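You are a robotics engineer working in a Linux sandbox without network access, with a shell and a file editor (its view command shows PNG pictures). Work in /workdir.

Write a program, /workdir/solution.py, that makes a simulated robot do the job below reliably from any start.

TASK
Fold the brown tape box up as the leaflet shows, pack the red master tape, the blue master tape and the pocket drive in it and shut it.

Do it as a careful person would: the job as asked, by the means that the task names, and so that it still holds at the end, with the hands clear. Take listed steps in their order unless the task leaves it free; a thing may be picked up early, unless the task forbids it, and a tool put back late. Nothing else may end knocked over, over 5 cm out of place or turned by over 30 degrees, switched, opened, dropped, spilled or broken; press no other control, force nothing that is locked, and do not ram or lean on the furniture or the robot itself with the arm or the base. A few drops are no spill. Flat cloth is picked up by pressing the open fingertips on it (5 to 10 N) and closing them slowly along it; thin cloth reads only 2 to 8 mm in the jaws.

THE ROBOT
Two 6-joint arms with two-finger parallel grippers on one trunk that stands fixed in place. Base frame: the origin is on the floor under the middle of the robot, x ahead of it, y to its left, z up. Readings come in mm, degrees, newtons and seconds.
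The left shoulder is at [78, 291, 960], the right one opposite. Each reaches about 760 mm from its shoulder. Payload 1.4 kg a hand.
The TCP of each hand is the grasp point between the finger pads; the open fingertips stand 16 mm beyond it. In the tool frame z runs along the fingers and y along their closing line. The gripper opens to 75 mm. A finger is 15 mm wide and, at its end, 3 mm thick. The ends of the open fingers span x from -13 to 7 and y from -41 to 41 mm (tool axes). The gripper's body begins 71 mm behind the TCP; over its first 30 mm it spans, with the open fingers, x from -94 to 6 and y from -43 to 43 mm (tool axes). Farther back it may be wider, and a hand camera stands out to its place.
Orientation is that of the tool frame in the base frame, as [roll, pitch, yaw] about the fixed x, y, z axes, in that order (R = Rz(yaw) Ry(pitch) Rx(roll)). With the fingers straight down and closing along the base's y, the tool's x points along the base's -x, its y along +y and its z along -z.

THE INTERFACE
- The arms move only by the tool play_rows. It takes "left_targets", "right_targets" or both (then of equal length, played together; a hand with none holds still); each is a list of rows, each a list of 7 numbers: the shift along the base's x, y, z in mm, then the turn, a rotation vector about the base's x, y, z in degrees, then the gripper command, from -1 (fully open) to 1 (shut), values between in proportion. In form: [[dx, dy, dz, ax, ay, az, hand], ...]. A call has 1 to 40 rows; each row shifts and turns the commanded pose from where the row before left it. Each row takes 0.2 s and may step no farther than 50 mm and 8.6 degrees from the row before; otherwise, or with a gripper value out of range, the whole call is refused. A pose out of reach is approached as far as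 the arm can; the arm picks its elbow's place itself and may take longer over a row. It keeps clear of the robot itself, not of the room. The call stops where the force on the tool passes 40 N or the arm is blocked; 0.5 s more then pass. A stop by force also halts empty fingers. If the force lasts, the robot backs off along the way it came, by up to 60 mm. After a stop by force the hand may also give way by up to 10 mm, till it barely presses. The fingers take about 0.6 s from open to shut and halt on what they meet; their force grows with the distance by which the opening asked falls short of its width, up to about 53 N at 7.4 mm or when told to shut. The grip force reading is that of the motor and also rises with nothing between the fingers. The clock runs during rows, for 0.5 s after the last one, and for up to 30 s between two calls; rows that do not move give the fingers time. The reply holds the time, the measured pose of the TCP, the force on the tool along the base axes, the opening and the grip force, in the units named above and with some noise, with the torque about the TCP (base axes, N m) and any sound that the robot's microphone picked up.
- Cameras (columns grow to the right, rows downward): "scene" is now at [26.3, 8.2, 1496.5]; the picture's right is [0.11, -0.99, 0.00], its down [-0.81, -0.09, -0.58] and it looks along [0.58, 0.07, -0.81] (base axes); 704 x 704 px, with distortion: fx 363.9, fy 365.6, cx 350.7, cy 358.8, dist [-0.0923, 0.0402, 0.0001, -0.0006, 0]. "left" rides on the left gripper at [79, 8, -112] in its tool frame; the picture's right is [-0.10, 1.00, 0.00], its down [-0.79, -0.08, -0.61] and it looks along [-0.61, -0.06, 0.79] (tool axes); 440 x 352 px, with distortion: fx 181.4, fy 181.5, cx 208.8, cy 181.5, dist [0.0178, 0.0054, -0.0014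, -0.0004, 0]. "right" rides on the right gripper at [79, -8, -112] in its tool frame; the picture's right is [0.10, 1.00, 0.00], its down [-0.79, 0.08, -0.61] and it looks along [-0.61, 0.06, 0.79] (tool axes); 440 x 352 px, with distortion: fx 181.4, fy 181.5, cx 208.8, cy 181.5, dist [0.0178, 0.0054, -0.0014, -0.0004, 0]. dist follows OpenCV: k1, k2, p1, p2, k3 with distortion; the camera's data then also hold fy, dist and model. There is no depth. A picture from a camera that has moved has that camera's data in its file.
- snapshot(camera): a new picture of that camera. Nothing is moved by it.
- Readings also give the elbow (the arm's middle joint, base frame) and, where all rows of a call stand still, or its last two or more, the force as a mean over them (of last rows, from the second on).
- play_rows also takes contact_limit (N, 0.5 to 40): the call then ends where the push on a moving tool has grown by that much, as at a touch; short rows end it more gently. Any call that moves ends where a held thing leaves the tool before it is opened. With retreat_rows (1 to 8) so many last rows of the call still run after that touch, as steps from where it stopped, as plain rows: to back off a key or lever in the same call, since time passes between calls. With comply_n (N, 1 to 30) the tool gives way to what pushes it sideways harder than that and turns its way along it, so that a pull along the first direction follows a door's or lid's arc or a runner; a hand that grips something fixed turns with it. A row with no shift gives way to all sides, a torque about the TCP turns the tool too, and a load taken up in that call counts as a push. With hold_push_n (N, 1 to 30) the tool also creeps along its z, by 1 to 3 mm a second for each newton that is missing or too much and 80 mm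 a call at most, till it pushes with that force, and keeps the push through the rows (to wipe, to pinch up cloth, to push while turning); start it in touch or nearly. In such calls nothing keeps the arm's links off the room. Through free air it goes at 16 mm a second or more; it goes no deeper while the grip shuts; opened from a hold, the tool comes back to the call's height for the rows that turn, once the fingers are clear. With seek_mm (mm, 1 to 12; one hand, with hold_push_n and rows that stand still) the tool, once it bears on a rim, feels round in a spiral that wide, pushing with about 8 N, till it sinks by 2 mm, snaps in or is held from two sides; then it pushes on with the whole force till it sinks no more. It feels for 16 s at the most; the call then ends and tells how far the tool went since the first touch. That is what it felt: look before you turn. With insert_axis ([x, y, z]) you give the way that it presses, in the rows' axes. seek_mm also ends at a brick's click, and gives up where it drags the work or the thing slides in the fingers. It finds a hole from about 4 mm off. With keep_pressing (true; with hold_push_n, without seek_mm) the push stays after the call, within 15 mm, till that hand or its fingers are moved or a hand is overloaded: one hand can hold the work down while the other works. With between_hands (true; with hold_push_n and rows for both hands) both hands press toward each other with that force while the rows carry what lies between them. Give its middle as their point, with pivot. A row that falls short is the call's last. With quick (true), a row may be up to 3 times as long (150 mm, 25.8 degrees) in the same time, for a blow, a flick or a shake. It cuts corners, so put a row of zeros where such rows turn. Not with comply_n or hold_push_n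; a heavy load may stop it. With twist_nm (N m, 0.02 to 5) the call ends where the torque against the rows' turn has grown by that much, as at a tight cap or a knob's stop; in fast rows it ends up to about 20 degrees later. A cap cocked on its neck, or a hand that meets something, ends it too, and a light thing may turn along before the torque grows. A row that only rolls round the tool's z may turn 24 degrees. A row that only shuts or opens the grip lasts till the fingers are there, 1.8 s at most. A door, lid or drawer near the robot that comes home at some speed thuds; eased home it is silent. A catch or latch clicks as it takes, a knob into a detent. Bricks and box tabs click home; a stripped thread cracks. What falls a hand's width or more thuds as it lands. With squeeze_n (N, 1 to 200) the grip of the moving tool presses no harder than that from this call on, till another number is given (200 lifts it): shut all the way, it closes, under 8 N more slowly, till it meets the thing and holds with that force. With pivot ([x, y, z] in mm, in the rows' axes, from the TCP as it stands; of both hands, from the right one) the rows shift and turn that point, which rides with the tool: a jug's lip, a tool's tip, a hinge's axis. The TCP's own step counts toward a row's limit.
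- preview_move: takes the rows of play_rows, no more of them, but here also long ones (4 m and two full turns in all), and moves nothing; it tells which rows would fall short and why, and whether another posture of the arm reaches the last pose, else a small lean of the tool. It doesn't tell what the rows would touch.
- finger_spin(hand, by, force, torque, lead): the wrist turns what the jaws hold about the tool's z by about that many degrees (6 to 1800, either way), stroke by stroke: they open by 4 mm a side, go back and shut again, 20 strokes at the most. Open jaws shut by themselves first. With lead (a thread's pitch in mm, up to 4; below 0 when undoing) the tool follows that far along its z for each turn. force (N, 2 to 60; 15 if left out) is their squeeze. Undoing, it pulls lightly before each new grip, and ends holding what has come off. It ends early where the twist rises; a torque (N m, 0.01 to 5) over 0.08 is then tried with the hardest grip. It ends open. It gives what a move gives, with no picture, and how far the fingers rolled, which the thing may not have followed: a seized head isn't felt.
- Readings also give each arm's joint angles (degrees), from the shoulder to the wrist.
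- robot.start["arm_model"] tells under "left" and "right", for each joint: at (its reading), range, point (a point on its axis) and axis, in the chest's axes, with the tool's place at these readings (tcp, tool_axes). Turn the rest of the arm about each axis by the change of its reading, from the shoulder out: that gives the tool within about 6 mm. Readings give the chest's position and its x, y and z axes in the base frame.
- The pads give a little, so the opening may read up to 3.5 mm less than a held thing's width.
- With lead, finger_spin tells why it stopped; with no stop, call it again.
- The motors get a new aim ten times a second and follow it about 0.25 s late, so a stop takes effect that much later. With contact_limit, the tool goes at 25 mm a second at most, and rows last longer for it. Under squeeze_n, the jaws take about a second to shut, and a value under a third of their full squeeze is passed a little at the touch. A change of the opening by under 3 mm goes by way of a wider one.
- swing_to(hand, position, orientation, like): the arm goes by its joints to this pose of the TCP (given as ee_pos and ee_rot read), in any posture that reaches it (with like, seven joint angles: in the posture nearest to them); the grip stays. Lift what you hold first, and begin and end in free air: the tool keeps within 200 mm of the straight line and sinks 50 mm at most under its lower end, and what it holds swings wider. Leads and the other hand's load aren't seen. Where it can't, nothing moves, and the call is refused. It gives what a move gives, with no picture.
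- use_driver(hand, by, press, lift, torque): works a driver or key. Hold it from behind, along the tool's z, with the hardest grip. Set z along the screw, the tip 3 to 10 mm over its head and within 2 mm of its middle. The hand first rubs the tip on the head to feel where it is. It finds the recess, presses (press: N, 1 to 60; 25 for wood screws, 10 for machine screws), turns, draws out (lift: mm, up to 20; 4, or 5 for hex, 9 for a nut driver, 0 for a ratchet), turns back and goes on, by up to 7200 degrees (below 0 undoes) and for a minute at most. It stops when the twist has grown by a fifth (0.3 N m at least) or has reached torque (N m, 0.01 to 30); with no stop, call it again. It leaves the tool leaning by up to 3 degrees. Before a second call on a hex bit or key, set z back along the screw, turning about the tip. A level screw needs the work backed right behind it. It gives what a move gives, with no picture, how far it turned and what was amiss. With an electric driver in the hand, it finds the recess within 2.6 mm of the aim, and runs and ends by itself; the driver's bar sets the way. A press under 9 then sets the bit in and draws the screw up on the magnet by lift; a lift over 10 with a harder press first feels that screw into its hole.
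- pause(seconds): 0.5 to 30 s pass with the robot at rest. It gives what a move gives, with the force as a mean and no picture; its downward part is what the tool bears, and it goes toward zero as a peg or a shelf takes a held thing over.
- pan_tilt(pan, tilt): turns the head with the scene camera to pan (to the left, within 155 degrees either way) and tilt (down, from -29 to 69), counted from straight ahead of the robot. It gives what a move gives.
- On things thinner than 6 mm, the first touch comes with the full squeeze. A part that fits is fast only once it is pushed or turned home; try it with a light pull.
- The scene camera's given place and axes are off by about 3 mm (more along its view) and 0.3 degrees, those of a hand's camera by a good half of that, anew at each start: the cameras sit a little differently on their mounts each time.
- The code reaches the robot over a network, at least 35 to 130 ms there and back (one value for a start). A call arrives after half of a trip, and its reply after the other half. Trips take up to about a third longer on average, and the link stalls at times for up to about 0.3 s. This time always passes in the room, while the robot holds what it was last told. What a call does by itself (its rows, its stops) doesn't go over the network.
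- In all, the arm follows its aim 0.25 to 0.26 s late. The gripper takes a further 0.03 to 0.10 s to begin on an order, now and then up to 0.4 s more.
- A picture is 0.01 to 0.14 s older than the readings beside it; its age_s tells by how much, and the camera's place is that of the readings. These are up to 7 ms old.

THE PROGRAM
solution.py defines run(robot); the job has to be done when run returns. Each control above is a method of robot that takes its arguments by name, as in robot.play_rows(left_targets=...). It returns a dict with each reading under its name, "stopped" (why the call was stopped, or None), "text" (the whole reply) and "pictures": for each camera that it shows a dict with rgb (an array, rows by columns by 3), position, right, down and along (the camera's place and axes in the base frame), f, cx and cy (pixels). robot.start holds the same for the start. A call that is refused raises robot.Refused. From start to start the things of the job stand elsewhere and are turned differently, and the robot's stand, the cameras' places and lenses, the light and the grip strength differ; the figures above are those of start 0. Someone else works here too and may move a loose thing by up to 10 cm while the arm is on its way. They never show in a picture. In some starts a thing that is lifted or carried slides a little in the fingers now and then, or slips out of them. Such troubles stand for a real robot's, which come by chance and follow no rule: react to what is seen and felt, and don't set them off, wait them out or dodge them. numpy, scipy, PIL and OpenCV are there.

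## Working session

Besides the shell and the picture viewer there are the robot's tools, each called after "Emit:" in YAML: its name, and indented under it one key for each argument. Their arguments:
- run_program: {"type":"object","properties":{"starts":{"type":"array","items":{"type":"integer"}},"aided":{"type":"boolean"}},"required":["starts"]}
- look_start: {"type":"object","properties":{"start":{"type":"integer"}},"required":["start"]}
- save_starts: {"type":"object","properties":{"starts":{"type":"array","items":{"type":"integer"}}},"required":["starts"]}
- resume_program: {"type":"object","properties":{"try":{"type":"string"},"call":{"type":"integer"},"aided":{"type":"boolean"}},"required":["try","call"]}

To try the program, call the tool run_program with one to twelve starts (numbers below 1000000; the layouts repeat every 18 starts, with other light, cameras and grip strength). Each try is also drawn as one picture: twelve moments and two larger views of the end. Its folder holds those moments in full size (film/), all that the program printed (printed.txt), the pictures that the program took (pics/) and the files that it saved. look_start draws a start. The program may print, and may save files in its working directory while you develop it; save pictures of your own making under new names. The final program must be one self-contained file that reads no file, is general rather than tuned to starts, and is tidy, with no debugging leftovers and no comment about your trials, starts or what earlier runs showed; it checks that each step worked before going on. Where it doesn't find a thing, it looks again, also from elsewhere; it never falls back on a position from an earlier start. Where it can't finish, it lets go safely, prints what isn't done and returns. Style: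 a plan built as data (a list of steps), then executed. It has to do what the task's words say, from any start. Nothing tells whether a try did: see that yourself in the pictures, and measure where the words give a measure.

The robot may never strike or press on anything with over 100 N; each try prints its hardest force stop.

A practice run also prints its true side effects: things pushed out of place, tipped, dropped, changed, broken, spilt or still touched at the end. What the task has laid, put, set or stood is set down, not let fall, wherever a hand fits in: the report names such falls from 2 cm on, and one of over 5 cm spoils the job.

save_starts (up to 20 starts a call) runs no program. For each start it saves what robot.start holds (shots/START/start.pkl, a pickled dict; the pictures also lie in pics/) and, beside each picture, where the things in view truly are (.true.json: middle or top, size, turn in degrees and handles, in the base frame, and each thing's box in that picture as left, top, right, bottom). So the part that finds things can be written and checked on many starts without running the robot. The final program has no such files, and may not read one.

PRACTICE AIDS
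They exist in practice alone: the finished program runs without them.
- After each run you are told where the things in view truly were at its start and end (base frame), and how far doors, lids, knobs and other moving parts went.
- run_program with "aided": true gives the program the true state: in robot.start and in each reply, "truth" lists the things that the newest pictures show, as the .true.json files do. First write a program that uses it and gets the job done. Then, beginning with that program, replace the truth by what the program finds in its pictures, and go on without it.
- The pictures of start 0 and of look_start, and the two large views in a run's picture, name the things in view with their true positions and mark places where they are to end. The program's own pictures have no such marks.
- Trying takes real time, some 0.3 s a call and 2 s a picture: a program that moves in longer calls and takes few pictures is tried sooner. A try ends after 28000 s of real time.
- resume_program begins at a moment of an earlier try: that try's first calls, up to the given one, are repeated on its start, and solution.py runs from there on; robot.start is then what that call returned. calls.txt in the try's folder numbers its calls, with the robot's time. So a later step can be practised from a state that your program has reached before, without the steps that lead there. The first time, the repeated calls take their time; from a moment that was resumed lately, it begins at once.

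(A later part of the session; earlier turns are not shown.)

```bash
cd /workdir; for s in 4 22 40; do echo == $s; grep -v look runs/048_start$s/log.txt | cut -c1-200; done
```

```text
== 4
#0 ===== find the box and the things t=0 box(394,42,1)13/0 
#3 desk 257.5
#16 ===== exp t=25 
#16 (9, 18, 10, 2, 53)
#16 -- near wing
#25   STOP row 9 (row 9: the arm would meet the robot's body; short by 
#31   STOP row 9 (row 9: the arm would meet the robot's body; short by 
#37   STOP row 10 (row 10: the arm would meet the robot's body; short b
#43   STOP row 9 (row 9: the arm would meet the robot's body; short by 
#49   STOP row 10 (row 10: the arm would meet the robot's body; short b
#55   STOP row 9 (row 9: the arm would meet the robot's body; short by 
#61   STOP row 9 (row 9: the arm would meet the robot's body; short by 
#67   STOP row 9 (row 9: the arm would meet the robot's body; short by 
#69 box(393,42,1)13/0 
#69 -- far wing
#77   0>0 (82) tilt 50/53 w 65>10/10 inset 26>-28 drift 2 F [3. 6.] g0
#83   0>2 (82) tilt 50/53 w 60>10/10 inset 27>-30 drift 1 F [3. 7.] g0
#89   2>8 (85) tilt 50/53 w 64>9/10 inset 27>-35 drift 0 F [2. 6.] g0
#95   8>17 (92) tilt 51/53 w 63>10/11 inset 27>-41 drift -3 F [2. 8.] g0
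#101   17>62 (106) tilt 54/53 w 62>39/11 inset 28>-7 drift -12 F [ 4. 12.] g8
#107   29>93 (127) tilt 56/53 w 59>30/11 inset 29>-9 drift -9 F [ 2. 13.] g8
#113   48>137 (127) tilt 53/53 w 53>13/13 inset 34>15 drift -2 F [ 4. 10.] g0
#119   75>126 (110) tilt 38/35 w 75>25/23 inset 52>31 drift -3 F [ 5. 11.] g0
#122 box(370,24,1)18/0 fW=80
#122 -- flap
#130   STOP row 1 (row 1: the arm would meet the robot's body; short by 
#136   STOP row 10 (row 10: the arm would meet the robot's body; short b
#142   STOP row 10 (row 10: the arm would meet the robot's body; short b
#148   STOP row 10 (row 10: the arm would meet the robot's body; short b
#154   STOP row 10 (row 10: the arm would meet the robot's body; short b
#160   STOP row 10 (row 10: the arm would meet the robot's body; short b
#166   STOP row 10 (row 10: the arm would meet the robot's body; short b
#172   STOP row 10 (row 10: the arm would meet the robot's body; short b
#174 box(370,24,0)18/0 
#174 -- near side
#184   STOP stopped in row 3 (left hand): the force on the tool passed i
#189   1>6 (63) tilt 44/47 w 68>10/10 inset 19>-42 drift 1 F [1. 8.] g0
#195   6>56 (69) tilt 47/47 w 65>46/10 inset 19>-7 drift -9 F [ 1. 10.] g11
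#201   28>67 (93) tilt 45/44 w 71>44/12 inset 21>-4 drift -13 F [ 5. 12.] g10
#207   34>130 (104) tilt 43/44 w 62>13/13 inset 23>15 drift 4 F [3. 9.] g2
#213   70>135 (110) tilt 36/35 w 74>27/26 inset 45>43 drift 4 F [ 4. 10.] g3
#216 box(386,34,0)20/0 nS=79
#216 -- far side
#224   0>0 (70) tilt 50/53 w 67>10/10 inset 19>-36 drift 5 F [ 0. 10.] g0
#230   0>5 (70) tilt 50/53 w 68>10/10 inset 19>-41 drift 5 F [-0.  9.] g0
#236   5>14 (76) tilt 51/53 w 67>10/10 inset 19>-49 drift -3 F [ 1. 10.] g0
#242   14>63 (86) tilt 54/53 w 67>46/11 inset 20>-7 drift -9 F [ 3. 12.] g5
#248   31>100 (111) tilt 54/53 w 64>32/12 inset 22>-8 drift -9 F [ 2. 13.] g7
#254   52>127 (110) tilt 36/35 w 75>19/18 inset 31>25 drift 2 F [ 3. 13.] g3
#260   73>135 (110) tilt 36/35 w 75>28/28 inset 48>45 drift 3 F [ 2. 11.] g2
#263 box(376,26,0)19/0 fS=79
#263 END 
#263 wall 522 sim 499.6
== 22
#0 ===== find the box and the things t=0 box(394,42,1)13/0 
#3 desk 257.5
#16 ===== exp t=26 
#16 (12, 18, 10, 0, 53)
#16 -- near wing
#25   STOP row 8 (row 8: the arm would meet the robot's body; short by 
#31   STOP row 9 (row 9: the arm would meet the robot's body; short by 
#37   STOP row 9 (row 9: the arm would meet the robot's body; short by 
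#43   STOP row 9 (row 9: the arm would meet the robot's body; short by 
#49   STOP row 9 (row 9: the arm would meet the robot's body; short by 
#55   STOP row 9 (row 9: the arm would meet the robot's body; short by 
#61   STOP row 9 (row 9: the arm would meet the robot's body; short by 
#67   STOP row 9 (row 9: the arm would meet the robot's body; short by 
#69 
#69 -- far wing
#77   0>3 (82) tilt 51/53 w 62>9/10 inset 26>-32 drift 1 F [3. 8.] g0
#83   3>15 (86) tilt 51/53 w 61>10/10 inset 27>-41 drift -0 F [4. 5.] g0
#89   15>20 (104) tilt 52/53 w 60>10/11 inset 28>-43 drift -5 F [3. 8.] g0
#95   20>70 (112) tilt 55/53 w 60>38/11 inset 28>-7 drift -9 F [ 3. 10.] g9
#101   35>134 (127) tilt 54/53 w 55>12/12 inset 30>7 drift -2 F [3. 8.] g0
#107   74>129 (110) tilt 38/35 w 74>22/23 inset 51>29 drift -0 F [ 3. 10.] g0
#113   74>139 (110) tilt 38/35 w 74>23/23 inset 51>40 drift 1 F [ 3. 11.] g0
#116 box(381,31,1)16/0 fW=82
#116 -- flap
#125   STOP row 8 (row 8: the arm would meet the robot's body; short by 
#131   STOP row 10 (row 10: the arm would meet the robot's body; short b
#137   STOP row 10 (row 10: the arm would meet the robot's body; short b
#143   STOP row 10 (row 10: the arm would meet the robot's body; short b
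#149   STOP row 10 (row 10: the arm would meet the robot's body; short b
#155   STOP row 10 (row 10: the arm would meet the robot's body; short b
#161   STOP row 10 (row 10: the arm would meet the robot's body; short b
#167   STOP row 10 (row 10: the arm would meet the robot's body; short b
#169 
#169 -- near side
#177   0>12 (59) tilt 42/44 w 68>12/10 inset 19>-45 drift 0 F [1. 7.] g0
#183   12>50 (73) tilt 44/44 w 68>47/11 inset 20>-6 drift -9 F [ 2. 10.] g12
#189   23>67 (82) tilt 42/41 w 65>44/12 inset 21>-4 drift -6 F [ 3. 10.] g9
#195   34>125 (98) tilt 40/41 w 63>12/13 inset 23>10 drift 3 F [1. 8.] g1
#201   66>127 (110) tilt 37/35 w 75>25/25 inset 42>32 drift 1 F [ 3. 10.] g1
#207   74>134 (110) tilt 36/35 w 75>28/28 inset 49>44 drift 3 F [ 6. 13.] g0
#210 box(402,44,0)19/0 nS=79
#210 -- far side
#219   STOP stopped in row 6 (left hand): the force on the tool passed i
#224   0>8 (70) tilt 51/53 w 60>9/10 inset 19>-45 drift 1 F [1. 6.] g0
#230   8>14 (78) tilt 51/53 w 65>10/10 inset 19>-50 drift -2 F [1. 7.] g0
#236   14>70 (86) tilt 54/53 w 61>45/11 inset 20>-7 drift -4 F [ 4. 10.] g8
#242   35>134 (122) tilt 53/53 w 59>12/13 inset 23>8 drift 2 F [ 2. 10.] g0
#248   73>128 (110) tilt 36/35 w 75>28/28 inset 48>37 drift 2 F [ 2. 10.] g1
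#254   73>130 (110) tilt 36/35 w 74>28/28 inset 48>39 drift 2 F [ 2. 10.] g2
#260   75>128 (110) tilt 36/35 w 74>28/29 inset 50>37 drift 1 F [ 3. 10.] g1
#263 box(387,34,1)17/0 fS=75
#263 END 
#263 wall 536 sim 518.1
== 40
#0 ===== find the box and the things t=0 box(394,42,1)13/0 
#3 desk 252.5
#16 item s red tape 0.44 [ 415. -275.  170.] [-1.1 -2.7  0. ]
#16 ===== exp t=25 
#16 (9, 14, 14, 2, 44)
#16 -- near wing
#25   STOP row 8 (row 8: the arm would meet the robot's body; short by 
#31   STOP row 9 (row 9: the arm would meet the robot's body; short by 
#37   STOP row 9 (row 9: the arm would meet the robot's body; short by 
#43   STOP row 9 (row 9: the arm would meet the robot's body; short by 
#49   STOP row 9 (row 9: the arm would meet the robot's body; short by 
#55   STOP row 9 (row 9: the arm would meet the robot's body; short by 
#61   STOP row 9 (row 9: the arm would meet the robot's body; short by 
#67   STOP row 9 (row 9: the arm would meet the robot's body; short by 
#69 
#69 -- far wing
#77   0>0 (69) tilt 41/44 w 65>10/11 inset 26>-30 drift 1 F [ 0. 14.] g0
#83   0>0 (69) tilt 41/44 w 62>11/11 inset 27>-30 drift 2 F [ 2. 11.] g0
#89   0>0 (69) tilt 41/44 w 63>11/11 inset 27>-29 drift 2 F [ 2. 11.] g0
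#95   0>0 (69) tilt 41/44 w 61>10/11 inset 27>-31 drift 2 F [ 1. 14.] g0
#101   0>0 (69) tilt 41/44 w 63>11/11 inset 27>-30 drift 1 F [ 3. 13.] g0
#107   0>0 (69) tilt 41/44 w 66>10/11 inset 27>-31 drift 2 F [ 1. 13.] g0
#113   0>0 (69) tilt 41/44 w 62>11/11 inset 27>-29 drift 1 F [ 3. 10.] g0
#119   0>0 (69) tilt 40/44 w 65>10/11 inset 27>-30 drift 2 F [ 2. 12.] g0
#122 box(406,47,1)9/0 
#122 -- flap
#130   0>4 (76) tilt 41/44 w 70>10/11 inset 30>-29 drift 4 F [-0. 10.] g0
#136   4>5 (80) tilt 41/44 w 70>10/11 inset 30>-30 drift 3 F [-1. 10.] g0
#142   5>14 (81) tilt 41/44 w 71>9/11 inset 30>-35 drift 1 F [2. 9.] g0
#148   14>60 (95) tilt 46/44 w 70>38/11 inset 31>-1 drift -15 F [ 4. 13.] g9
#154   29>145 (118) tilt 44/44 w 65>11/11 inset 32>26 drift 4 F [ 4. 11.] g0
#157 box(408,40,1)9/0 fl=79
#157 -- near side
#165   0>0 (51) tilt 35/38 w 67>10/11 inset 19>-39 drift 5 F [ 1. 12.] g0
#171   0>0 (51) tilt 35/38 w 67>10/11 inset 19>-39 drift 5 F [-1. 11.] g0
#177   0>0 (51) tilt 35/38 w 66>10/11 inset 19>-39 drift 5 F [-1. 13.] g0
#183   0>0 (51) tilt 35/38 w 72>11/11 inset 19>-39 drift 5 F [-1. 12.] g0
#189   0>3 (51) tilt 35/38 w 68>11/11 inset 19>-39 drift 1 F [ 2. 14.] g0
#195   3>45 (53) tilt 39/38 w 67>47/11 inset 19>-5 drift -6 F [ 2. 16.] g9
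#201   22>54 (76) tilt 39/38 w 74>46/12 inset 21>-5 drift -6 F [ 3. 14.] g7
#207   26>70 (81) tilt 39/38 w 64>42/12 inset 21>-3 drift -3 F [ 5. 15.] g11
#210 box(408,39,0)10/0 nS=35
#210 -- far side
#218   0>0 (59) tilt 40/44 w 74>10/10 inset 19>-39 drift 7 F [-3. 14.] g0
#224   0>1 (58) tilt 41/44 w 72>9/10 inset 18>-40 drift 5 F [-0. 12.] g0
#230   1>1 (59) tilt 40/44 w 74>10/10 inset 19>-39 drift 6 F [-1. 12.] g0
#236   1>1 (59) tilt 41/44 w 70>9/10 inset 19>-40 drift 5 F [ 1. 12.] g0
#242   1>0 (59) tilt 40/44 w 72>9/10 inset 19>-39 drift 7 F [-2. 13.] g0
#248   0>0 (59) tilt 41/44 w 54>10/10 inset 19>-39 drift 5 F [ 0. 13.] g0
#254   0>0 (59) tilt 40/44 w 49>9/10 inset 19>-40 drift 6 F [ 0. 12.] g0
#260   0>0 (59) tilt 41/44 w 36>9/10 inset 19>-40 drift 3 F [-0. 13.] g0
#263 box(428,36,0)11/0 
#263 END 
#263 wall 566 sim 539.7
```

```bash
cd /workdir; cat src/p7_items.py src/p8_lid.py src/p9_plan.py src/zz_dev.py; cat dev/mk.sh dev/dry.py dev/dry_more.py dev/lib.py
```

```text
# ---------------------------------------------------------------- the things to pack

GRIP_HEIGHT = 6.0
SPARE_SPOTS = [vec(x, y) for x in range(300, 470, 20) for y in range(-230, -500, -20)]


def grasp_of(job, name):
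    """The grasp of a thing from above that the right hand can take, if any."""
    x, y, yaw = job.items[name]
    grasps = [Goal(vec(x, y, TABLE + GRIP_HEIGHT), rz(wrap(yaw, 180) + spin) @ DOWN, OPEN) for spin in (0, -180, 180)]
    return next((goal for goal in grasps if x > 265 and job.rig.reaches("right", goal, 8)), None)


def spare_spot(job, name):
    """A free place on the desk, well within the right hand's reach."""
    others = [pose[:2] for other, pose in job.items.items() if other != name and other not in job.packed]

    def merit(spot):
        room = min([np.linalg.norm(spot - other) for other in others] + [125, 50 + gap_to_box(job, spot)])
        return room - 0.08 * np.linalg.norm(spot - job.items[name][:2])
    return max((spot for spot in SPARE_SPOTS if spot[0] > job.desk_edge + 65), key=merit)


def gap_to_box(job, spot):
    """How far a spot lies outside the flat blank's bounds."""
    x, y, _ = job.box.local(vec(*spot[:2], TABLE))
    return np.hypot(max(abs(x) - 143, 0), max(-208 - y, y - 371, 0))


def in_the_way(job, name):
    x, y, _ = job.items[name]
    return gap_to_box(job, (x, y)) < 62 or (y > -175 and abs(x - job.station("folding")[0]) < 215)


def sight(job, name, goal):
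    """Hovers over a thing and looks; says whether it lies where it was taken to be."""
    job.rig.travel(right=goal.but(place=vec(*goal.place[:2], TABLE + 75)))
    view, expected = job.eyes.take("right"), job.items[name]
    score, pose = job.eyes.refine(view, name, expected, 32.0)
    check_item(job, view, name, score, pose)  # DEV
    if score < 0.33:
        job.find_items()
        return False
    job.items[name] = pose
    return np.linalg.norm(pose[:2] - expected[:2]) < 20


def drag_item(job, name):
    """Presses a fingertip on a thing that is too far or too near to be grasped and draws it toward a free place."""
    def touch():
        spot = vec(*job.items[name][:2], TABLE + THICK)
        if spot[0] < 300:
            return Goal(spot, ry(12) @ DOWN, 0)
        outward = atan2d(*(spot - shoulder("right"))[1::-1])
        leaning = [Goal(spot, rz(outward) @ ry(-lean) @ rz(90) @ DOWN, 0) for lean in range(0, 51, 5)]
        return next((goal for goal in leaning if job.rig.reaches("right", goal, 15)), leaning[-1])
    if sight(job, name, touch().but(opening=OPEN)):
        shift = vec(*(spare_spot(job, name) - job.items[name][:2]), 0)
        job.rig.go("right", touch().but(place=touch().place + 35 * Z, rows=3))
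        slide(job.rig, "right", touch(), shift * min(1.0, 240 / np.linalg.norm(shift)), 6.0, 0.3)
        job.find_items()


def pick_up(job, name):
    """Grasps a thing and lifts it a little; says whether that was done."""
    rig, grasp = job.rig, grasp_of(job, name)
    if grasp is None:
        drag_item(job, name)
        return False
    grasp = sight(job, name, grasp) and grasp_of(job, name)
    if not grasp:
        return False
    rig.go("right", grasp.but(place=grasp.place + 30 * Z), grasp.but(pace=10.0), grasp.but(rows=1))
    shut = grasp.but(opening=0)
    rig.go("right", shut, shut.but(rows=4))
    tell(job, 'right', 'grasp')  # DEV
    if abs(rig.width("right") - ITEMS[name][1] + 1) > 5:
        rig.go("right", grasp.but(rows=3), grasp.but(place=grasp.place + 40 * Z))
        job.find_items()
        return False
    rig.carrying = True
    rig.go("right", shut.but(place=grasp.place + 24 * Z, pace=10.0))
    return True


def set_down(job, name, goal):
    rig, loose = job.rig, goal.but(opening=ITEMS[name][1] + 7)
    rig.go("right", goal.but(place=goal.place + 10 * Z, pace=14.0), goal.but(pace=6.0), goal.but(force=-1.0 * Z, rows=2))
    tell(job, 'right', 'put')  # DEV
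    rig.carrying = False
    rig.go("right", loose.but(rows=3), loose.but(place=goal.place + 66 * Z, pace=14.0))


def clear_desk(job):
    """Puts the things that lie on the blank, or where it will be worked on, aside."""
    for _ in range(12):
        names = [name for name in ITEMS if in_the_way(job, name)]
        if not names:
            return
        name = min(names, key=lambda name: job.items[name][0])
        if pick_up(job, name):
            goal = Goal(vec(*spare_spot(job, name), TABLE + GRIP_HEIGHT), DOWN, 0)
            job.rig.travel(30.0, right=goal.but(place=goal.place + 24 * Z))
            set_down(job, name, goal)
            job.find_items()
    raise Trouble("the things could not be put aside")


def pack(job, name, x, y, spin):
    """Lays a thing at its place in the box."""
    bring_box(job, "packing")
    job.find_items()
    if not any(pick_up(job, name) for _ in range(8)):
        raise Trouble("the %s could not be picked up" % name)
    put = lambda height: Goal(job.box.at(x, y, height), job.box.axes @ rz(spin) @ DOWN, 0)
    job.approach("right", lambda: put(74), height=74.0)
    job.rig.go("right", put(74))
    set_down(job, name, put(CARD + GRIP_HEIGHT))
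    job.packed.append(name)
    job.eyes.moved(spread=2.0)


# ---------------------------------------------------------------- the lid

def shut_lid(job):
    rig = job.rig
    bring_box(job, "packing")
    hold = lambda height: Goal(job.box.at(0, -94, height), job.box.axes @ rx(40) @ DOWN, 0)
    job.approach("right", lambda: hold(90))
    rig.go("right", *press_down(hold(54), 7))

    def by_flap(angle, opening, height=20.0):
        return Goal(job.box.at(*(vec(-20, 96, 1.5) + rx(angle) @ vec(0, 232, height))), job.box.axes @ rx(angle + 8) @ DOWN, opening, pace=20.0)
    job.approach("left", lambda: by_flap(0, 30, 65))
    box = job.box
    rig.go("left", by_flap(0, 30), by_flap(0, 0).but(rows=3), *[by_flap(angle, 0) for angle in (10, 20, 30, 42)], by_flap(42, 0).but(rows=12))
    tell(job, 'left', 'flap up')  # DEV
    rig.go("left", *[by_flap(angle, 0) for angle in (30, 18)], by_flap(18, 30).but(rows=2), by_flap(18, 30, 65))
    tell(job, 'left', 'flap off')  # DEV

    def pushing(hinge, lever, angle, lean, force, gap=0.0):
        along, normal = vec(0, cosd(angle), sind(angle)), vec(0, -sind(angle), cosd(angle))
        return Goal(box.at(*(vec(-10, *hinge) + lever * along - (4 + gap) * normal)), box.axes @ rx(-lean) @ DOWN, 0, TIP,
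                    [(TIP, force * box.axes @ normal)], pace=25.0)
    low, top = (96, 1.5), (96, 52.5)
    rig.go("left", pushing(low, 270, 28, 50, 0), pushing(low, 265, 7, 60, 0), pushing(low, 205, 8, 60, 0))
    tell(job, 'left', 'under')  # DEV
    rig.go("left", *[pushing(low, 205, angle, lean, 1) for angle, lean in ((20, 60), (35, 60), (50, 55), (65, 50), (80, 45), (92, 40))])
    tell(job, 'left', 'up')  # DEV
    rig.go("left", *[pushing(top, 155, angle, lean, 1.5) for angle, lean in ((105, 35), (120, 30), (135, 22))])
    tell(job, 'left', '135'); REC.snapshot(camera='scene')  # DEV
    lift_off(rig, "right", 15)
    rig.go("right", hold(80).but(place=box.at(0, -160, 80)))
    for angle in (150, 160, 167, 174, 180):
        rig.go("left", pushing(top, 155, angle, (180 - angle) / 2, 2))
        tell(job, 'left', 'down')  # DEV
    for force in (6, 12, 20):
        rig.go("left", pushing(top, 155, 180, 0, force).but(rows=4))
        tell(job, 'left', 'press')  # DEV
    REC.snapshot(camera='right')  # DEV
    lift_off(rig, "left", 60)
    tell(job, 'left', 'off')  # DEV
    for crease in ("back wall", "lid"):
        job.eyes.folded(crease, 90, 2.0)
    job.overview()


# ---------------------------------------------------------------- the plan

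PLAN = [
    ("find the box and the things", survey),
    ("put the things aside", clear_desk),
    ("fold up one side", fold_first_side),
    ("fold up the other side", fold_second_side),
    ("fold in the ears", fold_ears),
    ("roll and lock the front wall", fold_front),
    ("fold up the far wing", fold_lid_panel, "far wing", 90, 154, "folding"),
    ("fold up the near wing", fold_lid_panel, "near wing", 90, 154, "packing"),
    ("fold up the flap", fold_lid_panel, "flap", 96, 160, "packing"),
    ("pack the pocket drive", pack, "pocket drive", 0, 46, 0),
    ("pack the red tape", pack, "red tape", 36, -32, 90),
    ("pack the blue tape", pack, "blue tape", -36, -32, 90),
    ("shut the lid", shut_lid),
]
ATTEMPTS = 3


def attempt(job, action, arguments):
    """Does one step; after a trouble it clears the hands, looks anew and tries again. Gives the last trouble, if any."""
    trouble = None
    for _ in range(ATTEMPTS):
        try:
            if trouble:
                job.rig.back_off()
                job.overview()
            action(job, *arguments)
            return None
        except (Trouble, job.rig.robot.Refused) as error:
            trouble = error
            print("trouble:", error)
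            say('TROUBLE', str(error)[:150], REC.angles())  # DEV
    return trouble


def run(robot):
    job = Job(robot)
    globals()['JOB'] = job  # DEV
    for index, (title, action, *arguments) in enumerate(PLAN):
        say('=====', title, 't=%.0f' % job.rig.reading['time'], REC.angles())  # DEV
        trouble = attempt(job, action, arguments)
        if trouble:
            job.rig.back_off()
            print("Not done: %s (%s)." % ("; ".join(step[0] for step in PLAN[index:]), trouble))
            return
    print("The box is folded, packed and shut.")


# ================================================================ DEV
import pickle, time, os, glob, traceback
np.set_printoptions(suppress=True, precision=1, linewidth=220)
CAL={'left':vec(0.04,0.14,0.42,2.73,0.65,1.93,0.03,0.23,0.31,22.4,.6,2.7),'right':vec(-0.15,-0.11,-0.79,1.62,0.16,1.13,0.03,0.25,0.72,8.9,.4,2.1)}
NAMES={'right side':'far side','left side':'near side','right front ear':'far front ear','left front ear':'near front ear','right back ear':'far back ear','left back ear':'near back ear','right lid wing':'far wing','left lid wing':'near wing','lid flap':'flap'}
SHORT={'far side':'fS','near side':'nS','far front ear':'fFE','near front ear':'nFE','far back ear':'fBE','near back ear':'nBE','far wing':'fW','near wing':'nW','flap':'fl','front wall':'FW','wall top':'WT','inner wall':'IW','back wall':'BW','lid':'lid'}
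class Rec:
    def __init__(s,r,n0=0):
        s._r=r; s.start=r.start; s.Refused=r.Refused; s.n0=n0; s.log=[('start',{},{k:v for k,v in r.start.items() if k!='pictures'})]; s.f=open('log.txt','w'); s.truth={}; s.told={}; s.views=[]; s.items=[]; s.fresh=set(); s.see(r.start)
    def see(s,o):
        T=o.get('truth') or []
        if T: s.fresh=set(); s.items=[t for t in T if 'box' not in t['name']] or s.items
        for t in T:
            n=t['name'].replace('brown tape box','').strip(); n=NAMES.get(n,n); s.truth[n]=t; s.fresh.add(n)
    def __getattr__(s,n):
        def f(**k):
            t0=time.time(); o=getattr(s._r,n)(**k); o['wall']=time.time()-t0; s.log.append((n,k,{a:b for a,b in o.items() if a!='pictures'})); s.see(o); return o
        return f
    def n(s): return s.n0+len(s.log)-1
    def p(s,*a): print('#%d'%s.n(),*a,file=s.f,flush=True)
    def save(s): s.p('wall %.0f'%sum(l[2].get('wall',0) for l in s.log),'sim',max(l[2].get('time') or 0 for l in s.log)); pickle.dump(s.log,open('log.pkl','wb')); DRY or pickle.dump(s.views,open('views.pkl','wb'))
    def angles(s):
        b=s.truth.get('')
        if not b or 'centre' not in b: return ''
        
        t='box(%d,%d,%d)%d/%d '%(*b['centre'][:2],b['centre'][2]-751,b['yaw'],b['tilt']);old,s.lastbox=s.__dict__.get('lastbox'),t
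        return (t if t!=old else '')+' '.join('%s=%.0f'%(SHORT[k],t['now']) for k,t in s.truth.items() if k in s.fresh and s.news(k,t))
    def news(s,k,t):
        if abs(t.get('now',0)-s.told.get(k,0))<1.5: return False
        s.told[k]=t.get('now',0);return True
REC=None
try: RUN=int(os.path.basename(os.getcwd())[:3]);START=int(os.getcwd().split('start')[-1])
except ValueError: RUN=START=0
def say(*a): REC.p(*a)
def tell(job,hand,tag='',frame=None):
    rig=job.rig;f=frame or job.box;g=rig.goal[hand]
    say(tag,hand[0],'want',f.local(g.place).round().astype(int),'is',f.local(rig.where(hand,g.point)).round().astype(int),'F',(f.axes.T@rig.force(hand)).round().astype(int),'w%.0f'%rig.width(hand),REC.angles(),[l[:60] for l in rig.reading['text'].split('\n') if not l.startswith(('left','right','time','chest','head','stop'))] or '')
DRY=False;OVERRIDE=False;STOP=99
def keep(job,view,**k):
    if not DRY: REC.views.append(dict(n=REC.n(),cam=view.camera,pic=view.picture,joints=view.joints,openings=view.openings,laden=view.laden,state=job.eyes.state.copy(),cov=job.eyes.covariance.astype('f'),truth={n:t['now'] if 'now' in t else (t.get('centre'),t.get('yaw')) for n,t in REC.truth.items()},items=REC.items,**k))
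def check(job,view,found,tag):
    E=job.eyes;keep(job,view,found=found,tag=tag);b=REC.truth.get('');L=getattr(E,'last',((0,0),0,0));txt=''
    if b:
        d=E.pose-vec(*b['centre'][:2],b['yaw']);bad={n:t['now'] for n,t in REC.truth.items() if 'now' in t and n in REC.fresh and abs(E.angle(n)-t['now'])>(3 if n==tag else 9)}
        txt='d%s '%d+' '.join('%s:%.0f/%.0f'%(SHORT[n],E.angle(n),a) for n,a in bad.items())
        if OVERRIDE:
            for n,a in bad.items():
                if abs(E.angle(n)-a)>6 and (n!=tag or OVERRIDE>1): E.folded(n,a,2.)
            if OVERRIDE>1 and np.abs(d).max()>10: E.state[:3]-=d
    if (tag in CREASES and view.camera!='scene' and (not b or tag in bad)) or not found or (b and (set(bad)-{tag} or np.abs(d).max()>9)) or min(L[0])<.6: say('look',view.camera[0],'' if found else 'FAILED',tag,'%.0f'%E.angle(tag) if tag in CREASES else '','%.2f %.2f s%.0f n%d'%(*L[0],L[1],L[2]),txt)
def check_item(job,view,name,score,pose):
    keep(job,view,item=name,score=score,pose=pose);T=[t for t in REC.items if ('drive' in t['name'])==('drive' in name)];e=''
    if T: t=min(T,key=lambda t:np.hypot(*(pose[:2]-t['centre'][:2])));e=np.r_[pose[:2]-t['centre'][:2],wrap(pose[2]-t['yaw'],180)]
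    if view.camera!='scene' or score<.48 or (T and np.abs(e).max()>11): say('item',view.camera[0],name,'%.2f'%score,pose.round(),e)
def safe(f):
    def g(*a,**k):
        try: f(*a,**k)
        except Exception: say('HOOK',traceback.format_exc()[-200:])
    return g
check,check_item,tell=safe(check),safe(check_item),safe(tell)
real_run=run
def run(robot):
    global REC
    REC=Rec(robot);del PLAN[STOP:]
    try: real_run(REC)
    except Exception: say(traceback.format_exc()[-900:])
    finally: say('END',REC.angles());REC.save()
#!/bin/bash
# mk.sh 'python overrides'
cd /workdir/src; cat p[0-9]*.py zz_dev.py > ../solution.py; echo "$1" >> ../solution.py; python3 -m py_compile ../solution.py
import pickle,json,os,sys,types,numpy as np
os.makedirs('/tmp/dry',exist_ok=True);os.chdir('/tmp/dry')
EDGE={9:150,**{s:200 for s in(1,2,8,11,12,14)},4:250,16:250,6:350,17:350}
def one(S):
    M=types.ModuleType('sol');G=M.__dict__
    exec(compile(open('/workdir/solution.py').read(),'solution.py','exec'),G);vec=G['vec']
    T=json.load(open(f'/workdir/shots/{S}/pics/000_scene.true.json'))['things']
    b=[t for t in T if t['name']=='brown tape box'][0];its=sorted([t for t in T if 'box' not in t['name']],key=lambda t:'drive' not in t['name'])
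    W=dict(pose=vec(*b['centre'][:2],b['yaw']),items={n:vec(*t['centre'][:2],t['yaw']) for n,t in zip(G['ITEMS'],its)},held=None,ang={});notes=[]
    for n in G['ITEMS']: W['items'].setdefault(n,vec(500,-200,0))
    class Mock:
        class Refused(Exception):pass
        def __init__(s):
            s.start=pickle.load(open(f'/workdir/shots/{S}/start.pkl','rb'))
            s.P={h:list(G['forward'](h,np.array(s.start[h+'_joint angles'])[[0,1,3,4,5,6]])[:2]) for h in('left','right')};s.o=dict(s.start,stopped=None,text='')
        def play_rows(s,**k):
            o=dict(s.o)
            for h in('left','right'):
                rows=k.get(h+'_targets') or []
                for r in rows:
                    assert len(rows)<=40 and np.linalg.norm(r[:3])<=50 and np.linalg.norm(r[3:6])<=8.6 and abs(r[6])<=1,r
                    s.P[h]=[s.P[h][0]+r[:3],G['turn'](r[3:6])@s.P[h][1]];q,e=G['inverse'](h,*s.P[h])
                    o[h+'_joint angles']=[*q[:2],0,*q[2:]];o[h+'_grip_width']=37.5*(1-r[6])
                    if h=='right' and r[6]==1 and W['held']: o[h+'_grip_width']=G['ITEMS'][W['held']][1]
            o['time']+=.2*max(len(k.get(h+'_targets') or []) for h in('left','right'))+.6;s.o=o;return dict(o)
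        def swing_to(s,hand,position,orientation,like=None):
            s.P[hand]=[np.array(position),G['Rotation'].from_euler('xyz',orientation,degrees=True).as_matrix()];return s.play_rows(**{hand+'_targets':[[0]*6+[1-s.o[hand+'_grip_width']/37.5]]})
        def pause(s,seconds):s.o['time']+=seconds;return dict(s.o)
        def pan_tilt(s,**k):return dict(s.o)
        def snapshot(s,camera):return dict(pictures={camera:s.start['pictures'][camera]},time=s.o['time'])
    E=G['Eyes']
    def fit(s,v,crease=None,c=None,**k):
        s.state[:3]=W['pose']
        if crease: s.folded(crease,W['ang'].get(crease,s.angle(crease)))
        return True
    E.fit=E.locate=fit;E.take=lambda s,c:types.SimpleNamespace(camera=c);E.desk_edge=lambda s,v:EDGE.get(S,300)
    om=E.moved
    def moved(s,pose=None,spread=4):
        if pose is not None: W['pose']=pose.copy()
    E.moved=moved
    E.match=lambda s,v,names,*a,**k:{n:(.6,W['items'][n]) for n in names}
    def refine(s,v,n,*a,**k):
        if v.camera=='right': W['held']=n
        return .6,W['items'][n].copy()
    E.refine=refine
    def wrapf(name,after,holder=None):
        f=getattr(holder,name) if holder else G[name]
        def g(*a,**k): r=f(*a,**k);after(*a,**k);return r
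        setattr(holder,name,g) if holder else G.__setitem__(name,g)
    def slid(rig,hand,goal,shift,*a):
        if hand=='left': W['pose'][:2]+=.7*shift[:2];notes.append('dragbox')
        else: W['items'][W['held']][:2]+=shift[:2];notes.append('drag')
        W['held']=None
    def put(job,n,goal,*a): W['items'][n]=vec(*goal.place[:2],0);W['held']=None;notes.append('put')
    def stroked(p,a,f,*_):
        c=[n for n,v in G['PINCHES'].items() if v[0]==p.spot][0];W['ang'][c]=5 if a<2 else 22 if a<15 else 40 if a<30 else 65 if a<55 else 98
        if a<2 and 'side' in c: notes.append(c)
    wrapf('slide',slid);wrapf('set_down',put);wrapf('stroke',stroked,G['Pinch'])
    o_at=G['Rig'].order_for;seen={}
    def order_for(self,hand,goal):
        r=o_at(self,hand,goal);q=self.wanted[hand];p,R=G['true_pose'](hand,q,self.errors[hand]);e=np.linalg.norm(G['turn_of'](R@goal.axes.T));d=np.linalg.norm(p+R@goal.point-goal.place)
        if (e>3 or d>2) and goal.place[2]<815:
            f=sys._getframe();st=[]
            while f: st.append(f.f_code.co_name);f=f.f_back
            key=[n for n in st if n not in('order_for','move','go','travel','approach','follow','g','<genexpr>')][0]+':'+hand[0];seen[key]=np.maximum(seen.get(key,0),(round(e),round(d)))
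        return r
    G['Rig'].order_for=order_for;G['DRY']=True;G['print']=lambda *a,**k:print(*a,**k) if 'file' in k else None
    G['check']=G['check_item']=lambda *a,**k:None
    if os.path.exists('/workdir/dev/dry_more.py'): exec(open('/workdir/dev/dry_more.py').read(),dict(G=G,W=W,E=E))
    G['run'](Mock());t=open('log.txt').read()
    print(S,t[t.index('Traceback'):] if 'Traceback' in t else t.splitlines()[-1].split('sim')[1][:4],*notes,{k:v.tolist() for k,v in seen.items()},*{l.split(' ',1)[1] for l in t.splitlines() if 'TROUBLE' in l})
for S in map(int,sys.argv[1:]) if sys.argv[1:] else range(18): one(S)
import collections
_i=G['Rec'].__init__
def init(s,*a): _i(s,*a); s.truth=collections.defaultdict(lambda:{'now':0},s.truth); s.angles=lambda:''
G['Rec'].__init__=init
import pickle,glob,time,json,sys
for f in ('p1_core','p2_rig','p3_box','p4_eyes'): exec(compile(open(f'/workdir/src/{f}.py').read(),f,'exec'))
np.set_printoptions(suppress=True,precision=1,linewidth=200)
class FakeRig(Rig):
    def __init__(s): s.errors={}
    def laden(s,h): return False
def truebox(T):
    b=[t for t in T if t['name']=='brown tape box'];return vec(*b[0]['centre'][:2],b[0]['yaw']) if b else None
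def draw(E,v,k=1.5,angles=None):
    im=cv2.resize(((v.rgb/255.)**.7*255).astype('uint8'),None,fx=k,fy=k,interpolation=cv2.INTER_CUBIC);o=E.outline(v,angles)
    for u,s in zip(o.at,o.support()): cv2.circle(im,tuple(((u+.5)*k-.5).round().astype(int)),1,(0,255,0) if s>.5 else (255,0,0),-1)
    cs,_=cv2.findContours(cv2.resize(E.hidden(v),None,fx=k,fy=k),cv2.RETR_LIST,cv2.CHAIN_APPROX_NONE);cv2.drawContours(im,cs,-1,(0,120,255),1)
    return im[::-1,::-1] if v.camera!='scene' else im[int(200*k):int(552*k),int(110*k):int(550*k)]
def sheet(ims,n=4,f='/workdir/pics/a.png'):
    ims=list(ims)+[ims[0]*0]*(-len(ims)%n);cv2.imwrite(f,np.vstack([np.hstack(ims[i:i+n]) for i in range(0,len(ims),n)])[:,:,::-1])
def shot(s):
    st=pickle.load(open(f'/workdir/shots/{s}/start.pkl','rb'));T=json.load(open(glob.glob(f'/workdir/shots/{s}/**/*scene*.true.json',recursive=True)[0]))
    rig=FakeRig();E=Eyes(rig);rig.reading=st
    return E,View('scene',st['pictures']['scene'],rig),T['things']
def trueitems(T):
    return [t for t in T if 'tape' in t['name'] and 'box' not in t['name'] or 'drive' in t['name']]
def itemerr(T,name,p):
    t=min([t for t in trueitems(T) if ('drive' in t['name'])==('drive' in name)] or [dict(centre=[0,0],yaw=0)],key=lambda t:np.hypot(*(p[:2]-t['centre'][:2])))
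    return np.r_[p[:2]-t['centre'][:2],wrap(p[2]-t['yaw'],180)]
def drawitem(E,v,im,n,p,k=1,col=(0,255,0)):
    c=on_table(p).world(np.array([(x*ITEMS[n][0]/2,y*ITEMS[n][1]/2,16) for x,y in((1,1),(1,-1),(-1,-1),(-1,1))]))
    cv2.polylines(im,[np.round((v.pixels(E.camera(v).local(c))+.5)*k-.5).astype(np.int32)],True,col,1)
def replay(d):
    rig=FakeRig();E=Eyes(rig);rig.reading={**{h+'_joint angles':np.insert(d['joints'][h],2,0) for h in HANDS},**{h+'_grip_width':d['openings'][h] for h in HANDS}}
    v=View(d['cam'],d['pic'],rig);v.laden=d['laden'];E.state[:]=d['state'];E.covariance=d['cov'].astype(float);return E,v
def trueangles(E,d): return np.array([d['truth'].get(n,E.angle(n)) for n in CREASES],float)
def views(r,s): return pickle.load(open(glob.glob('/workdir/runs/%03d_start%d'%(r,s))[0]+'/views.pkl','rb'))
```

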